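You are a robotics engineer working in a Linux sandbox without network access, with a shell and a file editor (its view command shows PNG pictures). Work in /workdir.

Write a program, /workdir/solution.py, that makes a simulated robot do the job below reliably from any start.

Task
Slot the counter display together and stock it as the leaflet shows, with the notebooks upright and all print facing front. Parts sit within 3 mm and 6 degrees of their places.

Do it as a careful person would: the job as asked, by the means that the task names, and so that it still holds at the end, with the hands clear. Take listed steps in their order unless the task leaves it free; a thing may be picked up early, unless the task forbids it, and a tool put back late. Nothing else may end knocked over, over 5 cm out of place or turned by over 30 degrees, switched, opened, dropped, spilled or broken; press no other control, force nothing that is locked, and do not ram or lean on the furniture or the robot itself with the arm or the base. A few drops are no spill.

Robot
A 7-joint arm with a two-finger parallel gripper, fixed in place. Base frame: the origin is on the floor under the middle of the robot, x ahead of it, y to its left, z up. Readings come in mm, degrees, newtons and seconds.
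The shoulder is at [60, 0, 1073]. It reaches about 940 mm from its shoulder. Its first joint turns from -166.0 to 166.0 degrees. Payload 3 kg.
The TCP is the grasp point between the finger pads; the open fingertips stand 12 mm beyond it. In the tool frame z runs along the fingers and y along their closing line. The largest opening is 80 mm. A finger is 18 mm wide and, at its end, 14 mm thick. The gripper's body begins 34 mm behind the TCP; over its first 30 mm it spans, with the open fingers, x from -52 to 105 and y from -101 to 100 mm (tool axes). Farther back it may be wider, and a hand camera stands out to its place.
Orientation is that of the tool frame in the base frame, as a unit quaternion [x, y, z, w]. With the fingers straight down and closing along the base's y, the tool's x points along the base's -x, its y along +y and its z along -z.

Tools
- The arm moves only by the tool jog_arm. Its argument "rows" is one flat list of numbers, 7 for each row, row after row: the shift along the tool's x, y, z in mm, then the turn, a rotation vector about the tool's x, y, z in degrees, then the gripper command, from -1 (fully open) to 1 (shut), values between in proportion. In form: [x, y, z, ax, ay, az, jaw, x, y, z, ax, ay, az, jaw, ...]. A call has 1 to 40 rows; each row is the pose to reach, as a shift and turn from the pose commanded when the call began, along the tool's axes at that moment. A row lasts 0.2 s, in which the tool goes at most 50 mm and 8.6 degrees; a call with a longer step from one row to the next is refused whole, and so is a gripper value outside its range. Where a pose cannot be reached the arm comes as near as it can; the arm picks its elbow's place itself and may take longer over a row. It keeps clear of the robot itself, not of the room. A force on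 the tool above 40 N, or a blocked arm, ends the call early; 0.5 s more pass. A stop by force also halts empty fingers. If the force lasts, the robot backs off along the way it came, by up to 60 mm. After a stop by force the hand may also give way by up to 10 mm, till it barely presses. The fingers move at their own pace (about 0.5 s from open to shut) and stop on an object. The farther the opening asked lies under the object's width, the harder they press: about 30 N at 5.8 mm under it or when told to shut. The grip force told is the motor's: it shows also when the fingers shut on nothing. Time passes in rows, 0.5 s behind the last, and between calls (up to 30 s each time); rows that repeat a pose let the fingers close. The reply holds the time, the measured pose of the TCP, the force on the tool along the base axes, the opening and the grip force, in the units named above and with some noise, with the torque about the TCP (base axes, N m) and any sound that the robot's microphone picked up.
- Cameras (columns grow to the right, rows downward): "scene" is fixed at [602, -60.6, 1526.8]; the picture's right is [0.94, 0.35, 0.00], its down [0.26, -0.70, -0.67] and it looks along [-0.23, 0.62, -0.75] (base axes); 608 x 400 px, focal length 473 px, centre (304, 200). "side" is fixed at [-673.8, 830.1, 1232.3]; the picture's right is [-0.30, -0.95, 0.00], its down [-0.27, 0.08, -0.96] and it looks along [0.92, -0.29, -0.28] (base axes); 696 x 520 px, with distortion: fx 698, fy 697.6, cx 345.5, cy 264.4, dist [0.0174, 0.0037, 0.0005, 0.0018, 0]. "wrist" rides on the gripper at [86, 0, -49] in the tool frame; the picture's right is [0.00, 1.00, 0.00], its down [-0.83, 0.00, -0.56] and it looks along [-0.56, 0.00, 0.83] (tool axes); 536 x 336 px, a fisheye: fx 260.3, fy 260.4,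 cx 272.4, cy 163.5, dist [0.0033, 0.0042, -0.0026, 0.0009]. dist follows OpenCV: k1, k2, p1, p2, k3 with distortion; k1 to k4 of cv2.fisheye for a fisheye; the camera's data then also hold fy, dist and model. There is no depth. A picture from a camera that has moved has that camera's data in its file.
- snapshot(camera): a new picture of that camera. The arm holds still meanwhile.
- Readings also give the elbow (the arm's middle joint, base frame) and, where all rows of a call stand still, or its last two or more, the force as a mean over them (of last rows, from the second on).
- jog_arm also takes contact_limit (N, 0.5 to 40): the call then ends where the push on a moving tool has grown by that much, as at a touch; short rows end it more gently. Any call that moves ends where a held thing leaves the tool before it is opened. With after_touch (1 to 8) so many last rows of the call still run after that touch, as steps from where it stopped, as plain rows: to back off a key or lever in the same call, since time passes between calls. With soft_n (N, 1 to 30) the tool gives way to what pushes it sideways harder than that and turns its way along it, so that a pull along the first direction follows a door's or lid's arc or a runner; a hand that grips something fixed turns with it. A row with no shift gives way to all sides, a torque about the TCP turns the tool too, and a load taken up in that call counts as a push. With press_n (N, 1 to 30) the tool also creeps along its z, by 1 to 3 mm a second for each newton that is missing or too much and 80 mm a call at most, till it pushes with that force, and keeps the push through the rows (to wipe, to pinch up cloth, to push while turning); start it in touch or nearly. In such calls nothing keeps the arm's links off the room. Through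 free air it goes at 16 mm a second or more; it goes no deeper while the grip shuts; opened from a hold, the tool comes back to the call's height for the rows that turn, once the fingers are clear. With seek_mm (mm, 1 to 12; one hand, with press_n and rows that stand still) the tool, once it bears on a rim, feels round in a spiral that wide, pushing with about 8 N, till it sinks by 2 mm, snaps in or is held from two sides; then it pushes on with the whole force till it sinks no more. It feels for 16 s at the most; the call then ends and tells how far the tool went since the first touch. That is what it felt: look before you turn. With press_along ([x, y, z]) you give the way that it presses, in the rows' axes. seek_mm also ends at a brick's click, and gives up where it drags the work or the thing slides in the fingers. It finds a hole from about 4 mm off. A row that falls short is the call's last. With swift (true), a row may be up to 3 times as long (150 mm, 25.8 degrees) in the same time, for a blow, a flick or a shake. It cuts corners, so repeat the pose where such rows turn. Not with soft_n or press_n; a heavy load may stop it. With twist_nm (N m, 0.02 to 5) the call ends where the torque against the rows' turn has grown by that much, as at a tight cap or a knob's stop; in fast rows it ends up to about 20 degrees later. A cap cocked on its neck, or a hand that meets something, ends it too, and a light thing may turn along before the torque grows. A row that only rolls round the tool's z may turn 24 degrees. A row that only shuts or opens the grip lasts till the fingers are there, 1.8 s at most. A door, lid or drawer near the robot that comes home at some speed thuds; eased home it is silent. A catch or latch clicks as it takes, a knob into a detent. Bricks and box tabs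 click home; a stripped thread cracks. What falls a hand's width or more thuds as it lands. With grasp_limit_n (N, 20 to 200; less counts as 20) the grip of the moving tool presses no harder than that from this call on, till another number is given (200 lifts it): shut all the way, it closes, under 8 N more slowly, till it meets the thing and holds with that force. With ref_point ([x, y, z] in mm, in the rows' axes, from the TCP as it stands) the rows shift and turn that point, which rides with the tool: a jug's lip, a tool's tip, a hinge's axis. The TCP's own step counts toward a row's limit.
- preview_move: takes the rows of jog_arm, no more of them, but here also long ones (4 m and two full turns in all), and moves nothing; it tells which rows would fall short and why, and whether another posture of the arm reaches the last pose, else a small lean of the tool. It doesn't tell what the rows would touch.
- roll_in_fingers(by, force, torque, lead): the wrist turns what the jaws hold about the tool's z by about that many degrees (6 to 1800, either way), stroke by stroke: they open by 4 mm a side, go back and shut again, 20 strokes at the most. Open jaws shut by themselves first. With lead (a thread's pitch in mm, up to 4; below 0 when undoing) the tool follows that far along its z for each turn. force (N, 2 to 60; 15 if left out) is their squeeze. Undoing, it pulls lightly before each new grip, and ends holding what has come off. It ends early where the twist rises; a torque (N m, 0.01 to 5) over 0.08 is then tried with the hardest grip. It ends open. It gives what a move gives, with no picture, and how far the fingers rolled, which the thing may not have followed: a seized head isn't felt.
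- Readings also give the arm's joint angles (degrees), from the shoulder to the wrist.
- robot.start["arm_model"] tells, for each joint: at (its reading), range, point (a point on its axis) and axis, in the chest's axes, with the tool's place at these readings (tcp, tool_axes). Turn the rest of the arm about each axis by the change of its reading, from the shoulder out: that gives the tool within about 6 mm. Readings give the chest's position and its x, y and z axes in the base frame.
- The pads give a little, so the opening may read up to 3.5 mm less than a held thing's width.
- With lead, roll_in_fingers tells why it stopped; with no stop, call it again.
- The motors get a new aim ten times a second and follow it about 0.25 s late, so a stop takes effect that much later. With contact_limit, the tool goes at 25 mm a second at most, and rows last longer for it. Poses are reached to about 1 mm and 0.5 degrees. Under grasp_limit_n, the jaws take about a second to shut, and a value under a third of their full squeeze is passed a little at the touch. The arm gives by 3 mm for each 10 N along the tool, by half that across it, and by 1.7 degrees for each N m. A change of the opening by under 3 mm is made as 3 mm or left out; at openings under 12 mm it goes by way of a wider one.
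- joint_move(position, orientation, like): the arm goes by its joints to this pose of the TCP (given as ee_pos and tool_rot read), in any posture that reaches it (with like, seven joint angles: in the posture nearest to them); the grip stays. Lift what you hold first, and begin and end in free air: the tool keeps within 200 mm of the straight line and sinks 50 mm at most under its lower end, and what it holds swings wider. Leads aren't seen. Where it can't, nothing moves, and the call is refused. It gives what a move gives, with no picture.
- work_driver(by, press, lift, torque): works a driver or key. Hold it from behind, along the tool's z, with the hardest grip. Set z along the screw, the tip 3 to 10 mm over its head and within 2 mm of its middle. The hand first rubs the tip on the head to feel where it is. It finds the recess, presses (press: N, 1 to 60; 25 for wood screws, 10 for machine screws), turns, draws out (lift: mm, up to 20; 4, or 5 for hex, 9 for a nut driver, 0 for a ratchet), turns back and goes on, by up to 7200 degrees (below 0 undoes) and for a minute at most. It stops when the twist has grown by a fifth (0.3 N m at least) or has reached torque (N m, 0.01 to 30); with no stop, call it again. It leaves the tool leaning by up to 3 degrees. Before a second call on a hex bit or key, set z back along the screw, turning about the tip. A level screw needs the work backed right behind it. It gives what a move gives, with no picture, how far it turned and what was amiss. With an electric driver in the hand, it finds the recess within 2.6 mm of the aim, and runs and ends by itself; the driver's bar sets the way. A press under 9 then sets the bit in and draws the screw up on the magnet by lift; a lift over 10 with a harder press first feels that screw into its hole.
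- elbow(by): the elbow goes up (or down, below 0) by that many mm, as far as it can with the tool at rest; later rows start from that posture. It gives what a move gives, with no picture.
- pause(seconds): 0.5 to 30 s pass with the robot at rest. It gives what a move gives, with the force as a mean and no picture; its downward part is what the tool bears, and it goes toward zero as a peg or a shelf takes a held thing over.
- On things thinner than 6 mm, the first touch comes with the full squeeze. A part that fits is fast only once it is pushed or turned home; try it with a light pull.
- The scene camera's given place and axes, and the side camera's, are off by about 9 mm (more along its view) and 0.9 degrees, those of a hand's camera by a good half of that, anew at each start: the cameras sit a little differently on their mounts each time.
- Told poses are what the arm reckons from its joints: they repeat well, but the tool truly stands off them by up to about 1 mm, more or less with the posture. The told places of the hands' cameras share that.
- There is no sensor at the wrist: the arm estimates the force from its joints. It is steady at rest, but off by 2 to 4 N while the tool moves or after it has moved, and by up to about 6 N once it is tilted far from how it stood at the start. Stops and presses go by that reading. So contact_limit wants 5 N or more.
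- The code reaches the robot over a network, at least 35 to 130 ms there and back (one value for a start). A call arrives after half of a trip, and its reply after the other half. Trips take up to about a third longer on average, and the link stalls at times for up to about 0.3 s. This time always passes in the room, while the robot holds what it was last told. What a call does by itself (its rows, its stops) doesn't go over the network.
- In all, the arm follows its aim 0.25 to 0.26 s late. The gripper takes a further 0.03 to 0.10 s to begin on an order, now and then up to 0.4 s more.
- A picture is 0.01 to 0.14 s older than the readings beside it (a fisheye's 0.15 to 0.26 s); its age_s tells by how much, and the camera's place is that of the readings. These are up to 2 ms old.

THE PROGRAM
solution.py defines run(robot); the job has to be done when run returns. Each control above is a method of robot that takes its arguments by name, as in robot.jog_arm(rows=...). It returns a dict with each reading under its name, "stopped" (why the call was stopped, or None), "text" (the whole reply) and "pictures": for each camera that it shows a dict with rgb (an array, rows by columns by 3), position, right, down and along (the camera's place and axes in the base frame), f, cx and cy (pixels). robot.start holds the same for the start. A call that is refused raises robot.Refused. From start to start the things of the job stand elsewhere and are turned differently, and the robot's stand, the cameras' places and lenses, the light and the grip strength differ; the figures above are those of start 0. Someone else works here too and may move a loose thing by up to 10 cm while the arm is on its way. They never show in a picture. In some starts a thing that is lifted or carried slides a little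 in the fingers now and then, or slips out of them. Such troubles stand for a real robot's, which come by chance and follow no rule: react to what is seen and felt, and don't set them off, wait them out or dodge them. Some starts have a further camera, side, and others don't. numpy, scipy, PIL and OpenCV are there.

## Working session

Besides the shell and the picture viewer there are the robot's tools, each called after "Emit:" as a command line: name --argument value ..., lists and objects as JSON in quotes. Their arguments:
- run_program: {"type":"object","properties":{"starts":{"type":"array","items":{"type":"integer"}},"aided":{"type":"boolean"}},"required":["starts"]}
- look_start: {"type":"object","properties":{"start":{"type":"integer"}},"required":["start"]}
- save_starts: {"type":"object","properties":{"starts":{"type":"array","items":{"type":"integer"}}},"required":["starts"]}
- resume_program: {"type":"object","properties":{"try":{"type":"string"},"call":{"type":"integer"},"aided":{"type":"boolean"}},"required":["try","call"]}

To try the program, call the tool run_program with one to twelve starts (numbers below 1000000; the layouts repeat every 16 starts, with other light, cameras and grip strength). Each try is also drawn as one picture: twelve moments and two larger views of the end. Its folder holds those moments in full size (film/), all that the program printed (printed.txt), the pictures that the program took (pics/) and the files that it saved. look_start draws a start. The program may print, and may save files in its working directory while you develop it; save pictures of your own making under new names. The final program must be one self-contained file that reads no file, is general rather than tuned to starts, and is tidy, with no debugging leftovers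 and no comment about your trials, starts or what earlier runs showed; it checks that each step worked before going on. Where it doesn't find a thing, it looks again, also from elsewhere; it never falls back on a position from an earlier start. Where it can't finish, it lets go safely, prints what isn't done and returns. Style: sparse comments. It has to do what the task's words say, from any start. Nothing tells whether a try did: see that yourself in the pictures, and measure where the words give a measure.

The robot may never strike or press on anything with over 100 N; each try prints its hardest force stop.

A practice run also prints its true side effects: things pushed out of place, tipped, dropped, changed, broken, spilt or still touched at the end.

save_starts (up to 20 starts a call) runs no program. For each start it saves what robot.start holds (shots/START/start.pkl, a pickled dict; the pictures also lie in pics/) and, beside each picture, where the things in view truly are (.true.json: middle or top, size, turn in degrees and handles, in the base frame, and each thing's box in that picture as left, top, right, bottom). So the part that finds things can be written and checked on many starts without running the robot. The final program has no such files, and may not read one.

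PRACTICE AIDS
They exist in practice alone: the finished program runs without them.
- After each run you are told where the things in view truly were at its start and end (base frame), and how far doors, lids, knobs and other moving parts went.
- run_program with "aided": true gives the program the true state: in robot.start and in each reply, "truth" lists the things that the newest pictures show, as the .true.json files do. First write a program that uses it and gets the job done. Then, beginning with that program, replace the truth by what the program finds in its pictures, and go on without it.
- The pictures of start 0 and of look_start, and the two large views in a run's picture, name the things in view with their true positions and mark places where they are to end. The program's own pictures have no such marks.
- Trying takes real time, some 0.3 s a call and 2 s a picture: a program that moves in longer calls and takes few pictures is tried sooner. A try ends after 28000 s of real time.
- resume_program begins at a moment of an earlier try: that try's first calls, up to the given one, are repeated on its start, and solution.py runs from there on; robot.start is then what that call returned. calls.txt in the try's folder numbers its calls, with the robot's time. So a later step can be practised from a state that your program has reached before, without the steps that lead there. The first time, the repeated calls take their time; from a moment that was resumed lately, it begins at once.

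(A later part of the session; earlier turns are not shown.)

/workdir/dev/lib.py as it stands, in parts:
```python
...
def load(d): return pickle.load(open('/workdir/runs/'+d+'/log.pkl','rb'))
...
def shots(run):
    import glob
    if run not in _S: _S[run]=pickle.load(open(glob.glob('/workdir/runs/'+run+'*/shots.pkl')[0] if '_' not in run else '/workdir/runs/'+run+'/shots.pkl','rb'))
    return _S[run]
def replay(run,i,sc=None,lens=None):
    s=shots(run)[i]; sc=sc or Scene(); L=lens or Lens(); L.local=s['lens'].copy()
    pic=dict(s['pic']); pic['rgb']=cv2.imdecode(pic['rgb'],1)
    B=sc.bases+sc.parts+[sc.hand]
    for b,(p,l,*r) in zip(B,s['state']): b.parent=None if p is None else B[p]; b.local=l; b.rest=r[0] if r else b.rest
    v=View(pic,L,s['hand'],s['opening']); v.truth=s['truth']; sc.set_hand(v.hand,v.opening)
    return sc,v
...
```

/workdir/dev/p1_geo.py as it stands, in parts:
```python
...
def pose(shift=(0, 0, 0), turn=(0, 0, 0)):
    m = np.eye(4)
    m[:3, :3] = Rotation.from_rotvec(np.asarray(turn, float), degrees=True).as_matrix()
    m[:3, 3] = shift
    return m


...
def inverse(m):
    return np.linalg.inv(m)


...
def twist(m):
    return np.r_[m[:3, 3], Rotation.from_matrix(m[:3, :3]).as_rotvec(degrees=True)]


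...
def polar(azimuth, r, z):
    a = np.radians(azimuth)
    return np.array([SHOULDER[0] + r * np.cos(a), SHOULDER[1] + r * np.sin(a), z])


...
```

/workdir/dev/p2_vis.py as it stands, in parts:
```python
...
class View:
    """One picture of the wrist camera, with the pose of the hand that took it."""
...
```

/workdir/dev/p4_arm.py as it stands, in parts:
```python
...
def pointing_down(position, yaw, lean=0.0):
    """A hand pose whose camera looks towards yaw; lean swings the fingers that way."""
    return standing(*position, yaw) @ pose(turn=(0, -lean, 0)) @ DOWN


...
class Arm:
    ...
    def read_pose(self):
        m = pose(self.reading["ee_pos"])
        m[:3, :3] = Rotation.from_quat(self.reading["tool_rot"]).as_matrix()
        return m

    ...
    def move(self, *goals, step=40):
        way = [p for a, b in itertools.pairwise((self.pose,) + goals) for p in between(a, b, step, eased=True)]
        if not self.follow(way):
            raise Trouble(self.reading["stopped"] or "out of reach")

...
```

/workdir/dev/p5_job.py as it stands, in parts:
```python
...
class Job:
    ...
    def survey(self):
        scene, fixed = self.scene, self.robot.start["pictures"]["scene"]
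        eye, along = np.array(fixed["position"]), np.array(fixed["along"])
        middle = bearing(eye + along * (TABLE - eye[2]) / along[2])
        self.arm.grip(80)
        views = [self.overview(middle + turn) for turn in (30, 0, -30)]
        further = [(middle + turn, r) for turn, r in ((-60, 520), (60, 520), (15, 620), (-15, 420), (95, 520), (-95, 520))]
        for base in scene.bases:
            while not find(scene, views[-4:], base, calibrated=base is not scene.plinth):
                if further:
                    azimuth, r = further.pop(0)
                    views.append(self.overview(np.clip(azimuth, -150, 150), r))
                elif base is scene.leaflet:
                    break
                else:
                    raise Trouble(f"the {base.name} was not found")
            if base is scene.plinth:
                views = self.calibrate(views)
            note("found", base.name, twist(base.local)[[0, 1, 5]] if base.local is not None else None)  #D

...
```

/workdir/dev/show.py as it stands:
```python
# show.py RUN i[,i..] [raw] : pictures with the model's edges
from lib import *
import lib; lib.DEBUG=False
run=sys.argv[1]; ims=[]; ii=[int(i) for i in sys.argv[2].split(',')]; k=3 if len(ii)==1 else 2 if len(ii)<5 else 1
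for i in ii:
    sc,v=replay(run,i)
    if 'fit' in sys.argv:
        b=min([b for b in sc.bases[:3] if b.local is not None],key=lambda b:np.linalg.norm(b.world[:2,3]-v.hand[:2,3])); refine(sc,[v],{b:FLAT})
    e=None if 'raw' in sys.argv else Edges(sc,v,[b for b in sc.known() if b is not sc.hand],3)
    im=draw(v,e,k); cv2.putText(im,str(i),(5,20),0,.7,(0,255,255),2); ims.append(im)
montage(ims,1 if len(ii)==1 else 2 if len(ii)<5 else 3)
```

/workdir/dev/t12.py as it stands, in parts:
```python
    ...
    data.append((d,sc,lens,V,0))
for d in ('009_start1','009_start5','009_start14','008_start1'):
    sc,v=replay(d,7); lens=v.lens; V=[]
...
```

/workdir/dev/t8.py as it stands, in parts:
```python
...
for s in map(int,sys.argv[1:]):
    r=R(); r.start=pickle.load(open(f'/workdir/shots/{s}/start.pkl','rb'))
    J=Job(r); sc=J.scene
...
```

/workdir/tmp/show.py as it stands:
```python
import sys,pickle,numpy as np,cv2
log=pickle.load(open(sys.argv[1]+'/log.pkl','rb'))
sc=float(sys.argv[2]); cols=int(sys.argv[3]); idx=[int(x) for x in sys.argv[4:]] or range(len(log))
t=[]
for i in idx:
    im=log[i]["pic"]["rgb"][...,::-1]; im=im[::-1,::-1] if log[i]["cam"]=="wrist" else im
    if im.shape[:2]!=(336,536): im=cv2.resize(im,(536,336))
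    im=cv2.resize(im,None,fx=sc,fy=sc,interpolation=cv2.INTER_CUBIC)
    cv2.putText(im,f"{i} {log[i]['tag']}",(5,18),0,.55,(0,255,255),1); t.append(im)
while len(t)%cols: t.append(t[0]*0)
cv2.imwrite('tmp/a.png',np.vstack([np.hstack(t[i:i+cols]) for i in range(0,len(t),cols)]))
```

View /workdir/tmp/a.png

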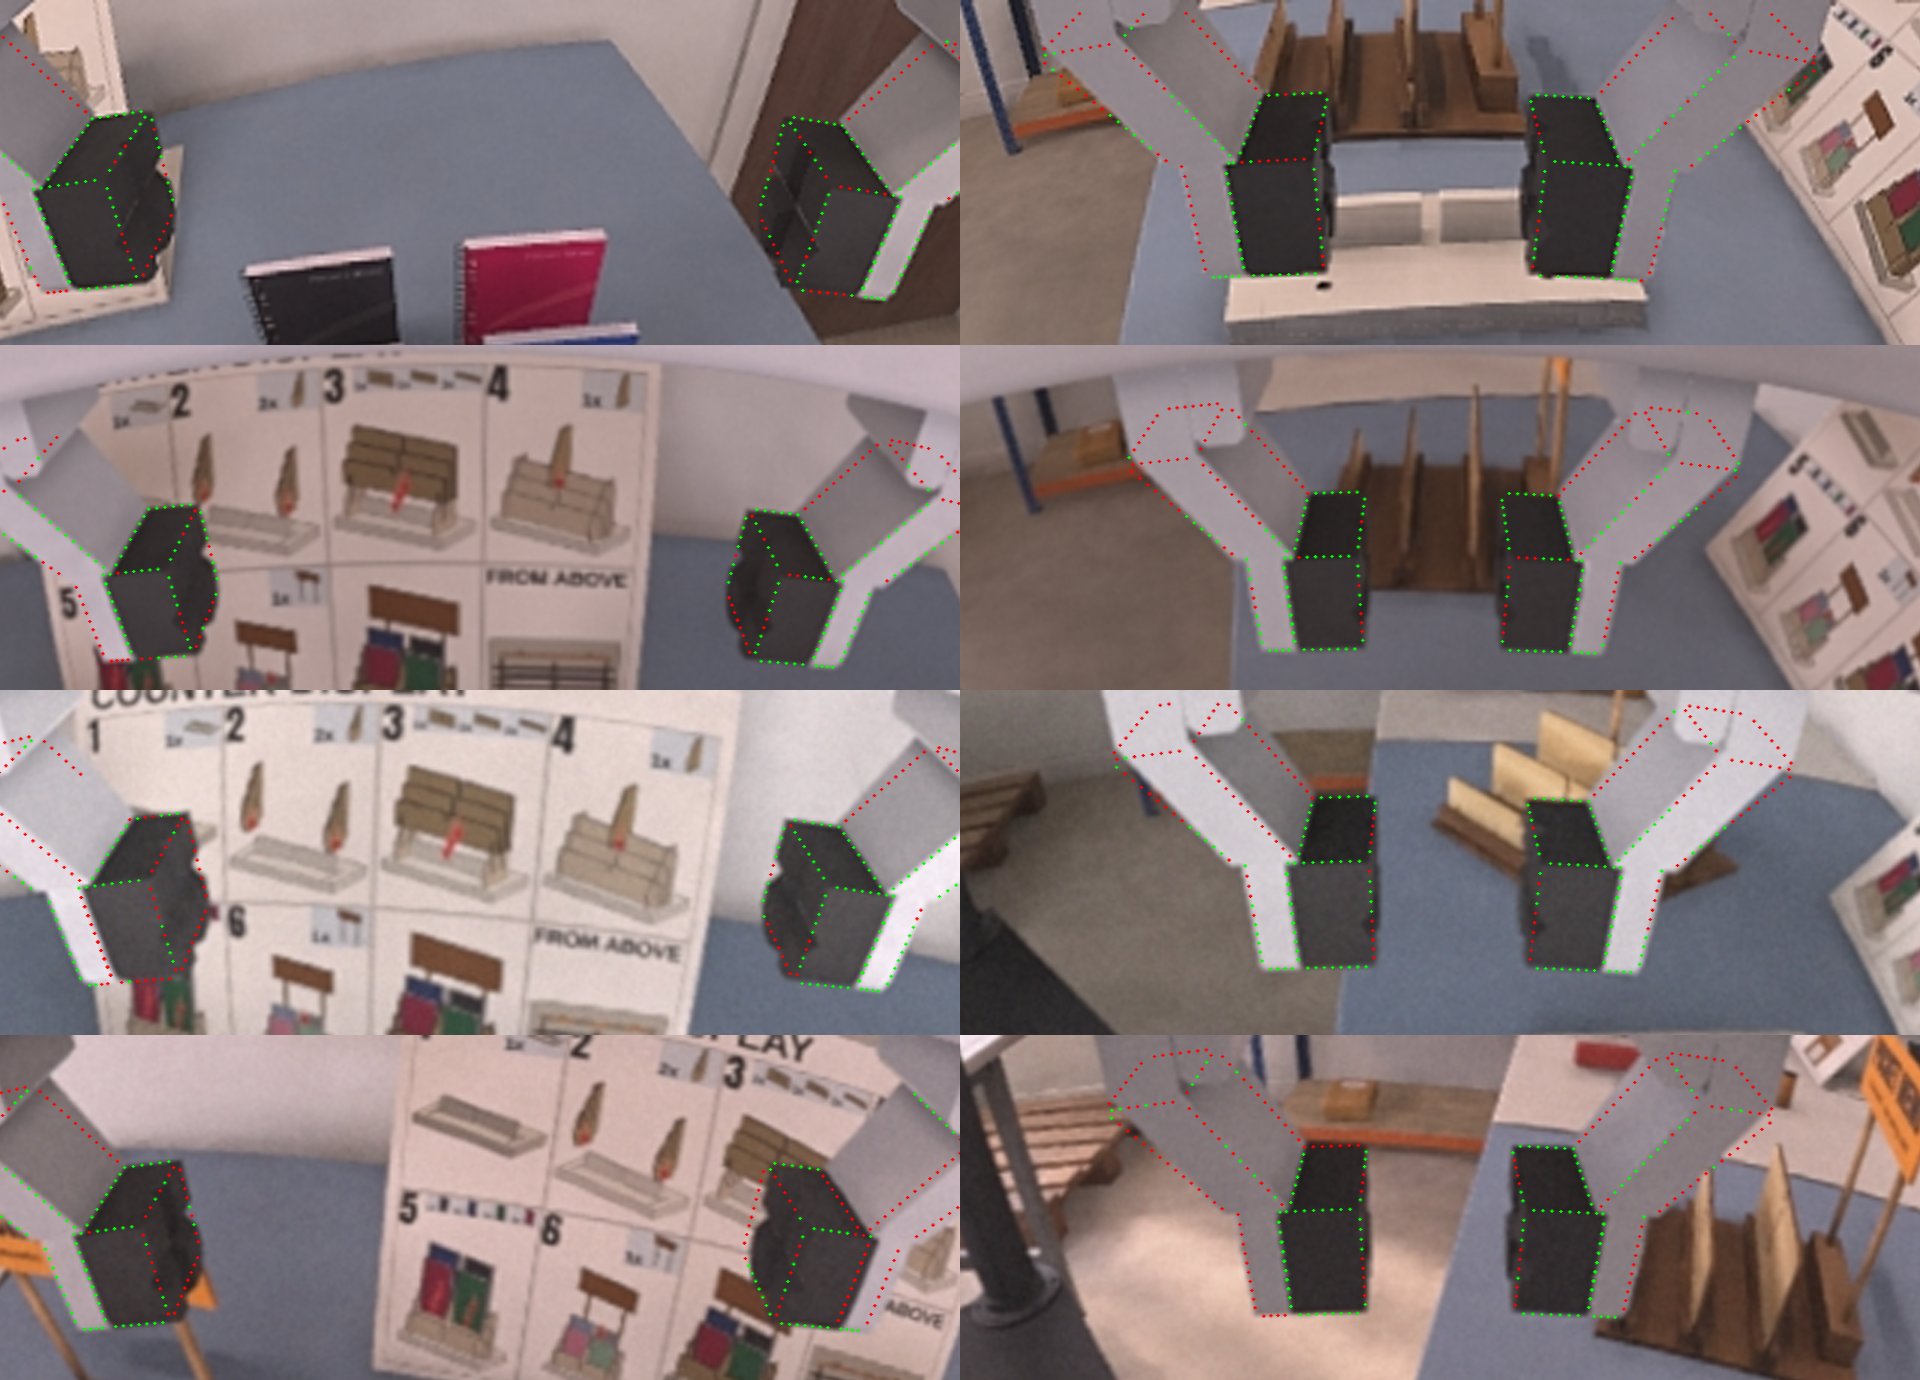

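```bash
cd /workdir/dev; python show.py 009_start3 0,1,2,3,4,6 raw; python - <<'E'
from lib import *
for s in range(0,16,2):
    st=pickle.load(open(f'/workdir/shots/{s}/start.pkl','rb'))
    class R: start=st
    print(twist(Arm(R).mount), st['pictures']['wrist'].keys() if s==0 else '')
for run in ('009_start1','009_start5'):
    M=[]
    for i,s in enumerate(shots(run)):
        v=replay(run,i)[1]; m=pose(s['reading']['ee_pos']); m[:3,:3]=Rotation.from_quat(s['reading']['tool_rot']).as_matrix(); M.append(twist(inverse(m)@v.told))
    M=np.array(M); print(M[:7]); print(M.mean(0),M.std(0))
print(s['pic']['position'],s['pic']['right'],s['reading'])
E
```

```text
[ 86.3   -0.73 -49.47 -26.75 -26.76  87.16] dict_keys(['position', 'right', 'down', 'along', 'f', 'cx', 'cy', 'fy', 'dist', 'model', 'age_s', 'rgb'])
[ 86.     0.84 -49.33 -26.94 -26.76  87.12] 
[ 86.    -0.7  -49.4  -26.73 -26.78  87.12] 
[ 85.6   -0.6  -49.3  -26.82 -26.84  86.99] 
[ 85.5    0.6  -49.   -26.88 -26.79  87.  ] 
[ 86.6    0.17 -49.1  -26.73 -26.91  87.07] 
[ 85.5   -0.43 -49.57 -26.67 -26.69  87.19] 
[ 86.6   -0.73 -49.2  -26.81 -26.75  87.09] 
[[ 85.56  -0.27 -49.33 -26.85 -26.89  87.14]
 [ 85.6   -0.08 -49.42 -26.78 -26.81  87.11]
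 [ 85.91   0.58 -49.23 -26.79 -26.81  87.09]
 [ 86.15   0.42 -49.11 -26.78 -26.79  87.13]
 [ 85.76   0.41 -48.99 -26.91 -26.8   87.12]
 [ 85.57  -0.3  -49.25 -26.78 -26.74  87.09]
 [ 86.59  -0.38 -49.09 -26.87 -26.87  87.14]]
[ 85.98  -0.25 -49.13 -26.81 -26.83  87.09] [0.4  0.35 0.16 0.06 0.05 0.04]
[[ 86.48  -0.65 -49.04 -26.74 -26.83  87.12]
 [ 85.96   0.03 -49.09 -26.88 -26.87  87.39]
 [ 86.27  -0.29 -49.15 -26.84 -26.8   87.05]
 [ 85.7   -0.51 -49.18 -26.8  -26.7   87.03]
 [ 86.02  -0.44 -49.07 -26.91 -26.81  87.14]
 [ 86.6    0.2  -49.08 -26.85 -26.78  87.14]
 [ 86.24   0.65 -48.98 -26.8  -26.81  87.22]]
[ 86.31  -0.13 -49.16 -26.81 -26.81  87.12] [0.35 0.4  0.2  0.05 0.05 0.06]
[ 327.9  377.1 1091.3] [-0.77  0.64 -0.01] {'stopped': None, 't': 648.6, 'ee_pos': [383.4, 443.2, 1042.1], 'tool_rot': [-0.423, 0.906, -0.005, 0.003], 'wrist_force': [0.5, -2.1, 0.8], 'ft_torque': [0.33, -0.01, -0.05], 'opening': 13.0, 'grasp_force': 0.1, 'joint angles': [19.6, 2.2, 34.8, 120.8, -2.3, 57.4, 5.6], 'elbow': [118.9, 71.1, 1386.0], "joints allow a turn about the tool's z of": [110.0, -210.0], 'chest position': [-0.0, -0.0, 1073.0], 'chest axes': [[1.0, 0.0, 0.0], [0.0, 1.0, 0.0], [0.0, 0.0, 1.0]]}
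```

View /workdir/tmp/a.png

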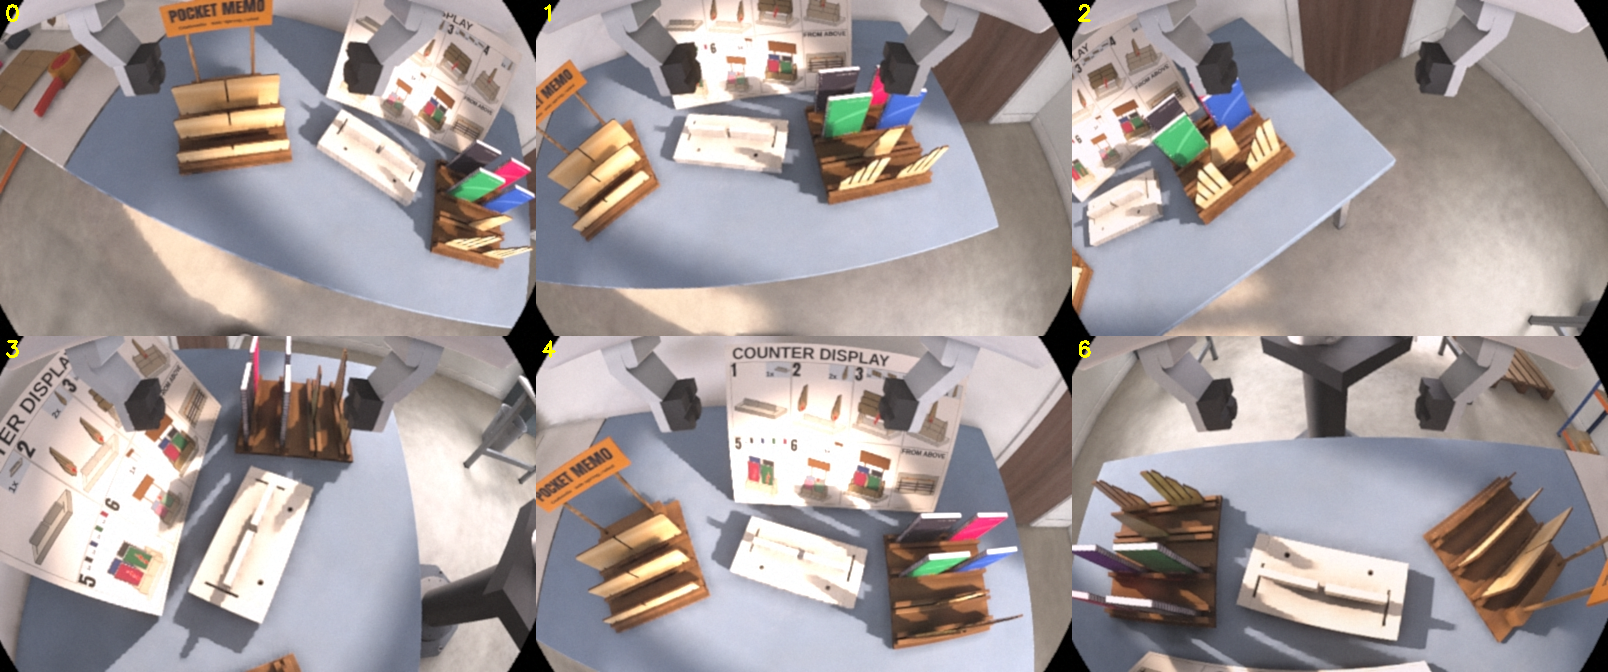

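```bash
cd /workdir/dev; python - <<'E'
from lib import *
np.set_printoptions(precision=2)
for run in ('009_start1','009_start5','009_start14'):
    prev=None
    for i,s in enumerate(shots(run)):
        v=replay(run,i)[1]; m=pose(s['reading']['ee_pos']); m[:3,:3]=Rotation.from_quat(s['reading']['tool_rot']).as_matrix(); t=twist(pose((86,0,-49.15),(-26.81,-26.81,87.11))@inverse(v.told)@m); t[:3]=m[:3,:3]@t[:3]
        if prev is not None and np.linalg.norm(prev[0]-m[:3,3])<16: print(run,i,'%.1f'%np.linalg.norm(prev[0]-m[:3,3]),prev[1],t)
        prev=(m[:3,3],t)
print([float(x) for x in s['pic']['right']], s['pic']['age_s'])
E
grep -A12 "look 11 " ../runs/009_start5/notes.txt | cut -c1-150; head -30 ../runs/009_start5/calls.txt | cut -c1-200
```

```text
009_start1 9 12.2 [ 0.28 -0.64 -0.08 -0.    0.06  0.03] [-0.15 -0.52 -0.22 -0.03 -0.01  0.  ]
009_start1 12 9.1 [-0.13 -0.72  0.08 -0.04 -0.01 -0.01] [-0.12 -0.71  0.39 -0.   -0.09  0.08]
009_start1 16 11.8 [-0.17 -0.47 -0.16  0.   -0.01  0.07] [ 0.2  -0.73 -0.03 -0.01  0.11 -0.06]
009_start1 19 9.5 [ 0.12 -0.44  0.28 -0.06 -0.01 -0.02] [-0.06 -0.26  0.06  0.    0.01 -0.02]
009_start1 23 1.5 [-0.09 -0.59  0.04  0.05  0.06  0.03] [-0.28 -0.4  -0.2  -0.03 -0.01  0.01]
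009_start1 29 0.7 [-0.22 -0.56 -0.03  0.   -0.01  0.04] [ 0.05 -0.45 -0.26  0.05  0.04 -0.  ]
009_start1 35 8.3 [-0.23 -0.24 -0.04 -0.01  0.1  -0.04] [-0.41 -0.85 -0.16  0.02  0.02  0.04]
009_start1 38 9.0 [ 0.15 -0.49 -0.06  0.07  0.01  0.01] [-0.01 -0.5  -0.26  0.02  0.05  0.06]
009_start1 42 4.5 [-0.05 -0.45 -0.14  0.05  0.05 -0.  ] [-0.24 -0.94 -0.14  0.06  0.04  0.01]
009_start1 48 3.1 [ 0.22 -0.56  0.08 -0.06 -0.06  0.09] [-0.07 -0.5   0.02  0.04  0.11  0.09]
009_start1 54 13.7 [-0.   -0.61 -0.1   0.02  0.04 -0.01] [-0.06 -0.56 -0.14  0.03 -0.03  0.04]
009_start1 60 14.8 [-0.18 -0.67 -0.19  0.03 -0.05  0.05] [-0.19 -0.6  -0.11 -0.06  0.04 -0.03]
009_start1 66 5.9 [-0.34 -0.34 -0.12 -0.02 -0.02  0.01] [-0.16 -0.39  0.07 -0.1   0.06 -0.03]
009_start1 72 7.4 [ 0.2  -0.45 -0.15  0.06 -0.01  0.06] [-0.16 -0.3  -0.11  0.09  0.07  0.07]
009_start1 78 5.5 [-0.05 -0.32 -0.2   0.01  0.1   0.01] [-0.35 -0.66  0.2  -0.07  0.01  0.01]
009_start5 9 12.9 [-0.69  0.25 -0.01  0.02  0.06  0.09] [-0.36  0.37 -0.14 -0.03  0.05 -0.  ]
009_start5 12 9.8 [-0.62  0.38 -0.29  0.04 -0.06 -0.07] [-0.32 -0.02 -0.05  0.06  0.11 -0.06]
009_start5 16 11.7 [-0.52  0.63 -0.02 -0.03 -0.08 -0.11] [-0.79  0.56 -0.03  0.    0.02 -0.07]
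009_start5 19 7.8 [-0.41  0.23  0.03  0.01 -0.   -0.05] [-0.29  0.44 -0.55 -0.07 -0.04 -0.02]
009_start5 23 3.2 [-0.86  0.31  0.05  0.01 -0.07 -0.01] [-0.21  0.35  0.11 -0.04 -0.03 -0.1 ]
009_start5 29 3.4 [-0.44  0.27 -0.21  0.06  0.04 -0.05] [-0.4   0.33 -0.11 -0.08  0.    0.02]
009_start5 35 7.7 [-0.49  0.4   0.05 -0.08 -0.03 -0.02] [-0.57  0.44  0.02  0.02 -0.03  0.08]
009_start5 38 9.2 [-0.86  0.22 -0.04  0.01  0.   -0.02] [-0.63  0.55  0.13 -0.03 -0.08 -0.01]
009_start5 42 7.1 [-0.4   0.08 -0.02 -0.08  0.07  0.07] [-0.65  0.24 -0.16  0.01 -0.02 -0.06]
009_start5 48 3.5 [-0.19  0.78 -0.04 -0.01  0.01  0.05] [-0.27  0.12 -0.   -0.02 -0.01 -0.01]
009_start5 51 9.9 [-0.33  0.44 -0.05 -0.01  0.02  0.01] [-0.6   0.17 -0.25  0.02  0.01  0.02]
009_start5 55 14.2 [-0.43  0.3  -0.16 -0.    0.02 -0.02] [-0.34  0.05 -0.16 -0.05 -0.01 -0.01]
009_start5 58 9.1 [-0.84  0.21  0.    0.06 -0.03 -0.06] [-0.32  0.38  0.42  0.08  0.05  0.06]
009_start5 62 13.6 [-0.24  0.18 -0.21 -0.06  0.04 -0.01] [-0.65  0.41 -0.02  0.03  0.04  0.04]
009_start5 68 7.1 [-0.51  0.35 -0.29  0.07 -0.01 -0.06] [-0.52  0.26 -0.07 -0.02  0.01 -0.07]
009_start5 74 6.2 [-0.47  0.59 -0.14 -0.    0.05  0.03] [-0.66  0.4  -0.05 -0.02 -0.03 -0.08]
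009_start5 80 6.3 [-0.31  0.39  0.04 -0.01 -0.09  0.02] [-0.26  0.23 -0.08  0.01  0.03  0.04]
009_start5 83 9.1 [-0.65  0.48 -0.28  0.08 -0.05  0.04] [-0.61  0.58  0.03  0.06 -0.05  0.02]
009_start14 9 12.3 [ 0.54  0.58 -0.38 -0.06  0.12  0.02] [ 0.49  0.47 -0.68  0.01  0.1  -0.01]
009_start14 12 8.8 [ 0.58  0.67 -0.22  0.01  0.14 -0.04] [ 0.61  0.77 -0.21 -0.06  0.04  0.01]
[-0.5569, -0.8306, 0.006] 0.212
look 11 call 32 t 61.40 [495.98 516.31 873.89]
track plinth [-0.30 -0.80 -0.15] 0.94 537 [0.94]
hold [-2.82 0.99 -1.17 -0.24 -1.77 0.13] 0.84 4.00
hover [1.60 1.72 -9.12]
settle [0.02 0.57 -0.84] [-0.06 -0.20 -0.05]
settle [-0.17 0.45 0.28] [-0.17 -0.16 -0.05]
settle [0.84 -0.55 0.53] [0.10 0.60 -0.05]
look 12 call 36 t 66.20 [495.48 518.90 864.15]
track plinth [0.05 -0.46 0.00] 0.84 565 [0.84]
hold [-2.87 1.04 -1.20 -0.38 -1.83 0.00] 0.74 4.00
hover [0.53 -0.25 0.71]
settle [-0.19 -0.44 -0.25] [0.12 -0.01 0.15]
settle [0.00 -0.21 0.25] [0.12 -0.01 0.15]
1 1.6 s jog_arm
2 2.8 s jog_arm
3 6.4 s jog_arm
4 6.5 s snapshot
5 9.1 s jog_arm
6 9.2 s snapshot
7 11.8 s jog_arm
8 11.9 s snapshot
9 15.7 s jog_arm
10 15.8 s snapshot
11 19.2 s jog_arm
12 19.2 s snapshot
13 22.7 s jog_arm
14 22.8 s snapshot
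15 26.4 s jog_arm
16 26.4 s snapshot
17 35.2 s jog_arm
18 36.2 s jog_arm
19 39.8 s jog_arm
20 39.9 s snapshot
21 43.2 s jog_arm
22 43.3 s snapshot
23 44.6 s jog_arm
24 47.4 s jog_arm
25 48.8 s jog_arm
26 50.8 s jog_arm
27 50.9 s snapshot
28 54.1 s jog_arm
29 57.6 s jog_arm
30 57.7 s snapshot
```

```bash
cd /workdir/dev; cat p1_geo.py p2_vis.py p3_find.py p4_arm.py > ../solution.py; cat >> ../solution.py <<'E'

def note(*a): pass
def run(robot):
    import pickle
    arm=Arm(robot); out=[]
    def rel(rows,tag,**k):
        arm.reading=robot.jog_arm(rows=[float(x) for r in rows for x in list(r)+[-1]],**k)
        out.append((tag,np.array(rows[-1],float),arm.read_pose(),arm.reading['joint angles']))
    Z=[0]*6
    for az,r,yaw in ((50,560,90),(35,600,-40)):
        arm.move(pointing_down(polar(az,r,1100),az+yaw))
        for i in range(5): rel([Z],'rest')
        for i in range(3): out.append(('cam',np.zeros(6),View(robot.snapshot(camera='wrist')['pictures']['wrist'],arm.lens,None,0).told,None))
        for i in range(4): rel([[0,0,-3,0,0,0],Z,Z],'updown')
        for ax in (1,0):
            for s in [1]*6+[-1]*8:
                d=[0]*6; d[ax]=.25*s; rel([d,d],'step%d'%ax)
        for s in (0,0,1,1,1,-1,-1,-1,-1):
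            d=np.array([0,.25*s,0,0,0,0]); rel([d+[2,2,-3,1,1,1],d+[2,2,-3,1,1,1],d,d],'dither')
        for s in (0,0,1,1,1,-1,-1,-1,-1):
            d=np.array([0,.25*s,0,0,0,0]); rel([d+[0,0,-10,0,0,0],d+[0,0,-6,0,0,0],d+[0,0,-2,0,0,0],d,d],'up10')
        for i in range(6): rel([[0,0,2,0,0,0]]*2,'down2')
    pickle.dump(out,open('exp.pkl','wb'))
E
```

```text
(no output)
```

Emit:
run_program --starts '[1,5]' --aided true

```text
start 1: the program ran to its end; ended at 154 s after 130 calls; force stops 0; side effects: none; picture: runs/010_start1/film.png
truly, at the start (base frame, mm): display plinth middle [445.0, 381.0, 766.0], turned 32.0 degrees; side board middle [495.0, 183.0, 807.0], turned -54.0 degrees; side board middle [563.0, 89.0, 807.0], turned -54.0 degrees; low cross board middle [119.0, 580.0, 772.0], turned -56.0 degrees; medium cross board middle [165.0, 611.0, 785.0], turned -56.0 degrees; tall cross board middle [215.0, 645.0, 798.0], turned -56.0 degrees; divider middle [573.0, 168.0, 800.0], turned -54.0 degrees; display notebook middle [708.0, 195.0, 811.0], turned -54.0 degrees; display notebook middle [589.0, 250.0, 811.0], turned -54.0 degrees; display notebook middle [655.0, 157.0, 811.0], turned -54.0 degrees; display notebook middle [642.0, 288.0, 811.0], turned -54.0 degrees; header sign middle [265.0, 679.0, 870.0], turned -56.0 degrees; board holder middle [194.0, 631.0, 760.0], turned -56.0 degrees
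truly, at the end (base frame, mm): display plinth middle [445.0, 381.0, 766.0], turned 32.0 degrees; side board middle [495.0, 183.0, 807.0], turned -54.0 degrees; side board middle [563.0, 89.0, 807.0], turned -54.0 degrees; low cross board middle [119.0, 580.0, 772.0], turned -56.0 degrees; medium cross board middle [165.0, 611.0, 785.0], turned -56.0 degrees; tall cross board middle [215.0, 645.0, 798.0], turned -56.0 degrees; divider middle [573.0, 168.0, 800.0], turned -54.0 degrees; display notebook middle [708.0, 195.0, 811.0], turned -54.0 degrees; display notebook middle [589.0, 250.0, 811.0], turned -54.0 degrees; display notebook middle [655.0, 157.0, 811.0], turned -54.0 degrees; display notebook middle [642.0, 288.0, 811.0], turned -54.0 degrees; header sign middle [265.0, 679.0, 870.0], turned -56.0 degrees; book holder middle [602.0, 189.0, 752.0], turned -54.0 degrees; leaflet middle [625.0, 674.0, 873.0], turned -46.0 degrees

start 5: the program ran to its end; ended at 149 s after 130 calls; force stops 0; side effects: none; picture: runs/010_start5/film.png
truly, at the start (base frame, mm): display plinth middle [433.0, 454.0, 766.0], turned -129.0 degrees; side board middle [475.0, 165.0, 807.0], turned -45.0 degrees; side board middle [557.0, 84.0, 807.0], turned -45.0 degrees; low cross board middle [155.0, 600.0, 772.0], turned -9.0 degrees; medium cross board middle [164.0, 655.0, 785.0], turned -9.0 degrees; tall cross board middle [173.0, 714.0, 798.0], turned -9.0 degrees; divider middle [555.0, 163.0, 800.0], turned -45.0 degrees; display notebook middle [683.0, 212.0, 811.0], turned -45.0 degrees; display notebook middle [557.0, 246.0, 811.0], turned -45.0 degrees; display notebook middle [637.0, 166.0, 811.0], turned -45.0 degrees; display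 notebook middle [602.0, 292.0, 811.0], turned -45.0 degrees; header sign middle [183.0, 775.0, 870.0], turned -9.0 degrees; board holder middle [169.0, 689.0, 760.0], turned -9.0 degrees
truly, at the end (base frame, mm): display plinth middle [433.0, 454.0, 766.0], turned -129.0 degrees; side board middle [475.0, 165.0, 807.0], turned -45.0 degrees; side board middle [557.0, 84.0, 807.0], turned -45.0 degrees; low cross board middle [155.0, 600.0, 772.0], turned -9.0 degrees; medium cross board middle [164.0, 655.0, 785.0], turned -9.0 degrees; tall cross board middle [173.0, 714.0, 798.0], turned -9.0 degrees; divider middle [555.0, 163.0, 800.0], turned -45.0 degrees; display notebook middle [683.0, 212.0, 811.0], turned -45.0 degrees; display notebook middle [557.0, 246.0, 811.0], turned -45.0 degrees; display notebook middle [637.0, 166.0, 811.0], turned -45.0 degrees; display notebook middle [602.0, 292.0, 811.0], turned -45.0 degrees; header sign middle [183.0, 775.0, 870.0], turned -9.0 degrees; book holder middle [579.0, 188.0, 752.0], turned -45.0 degrees
```

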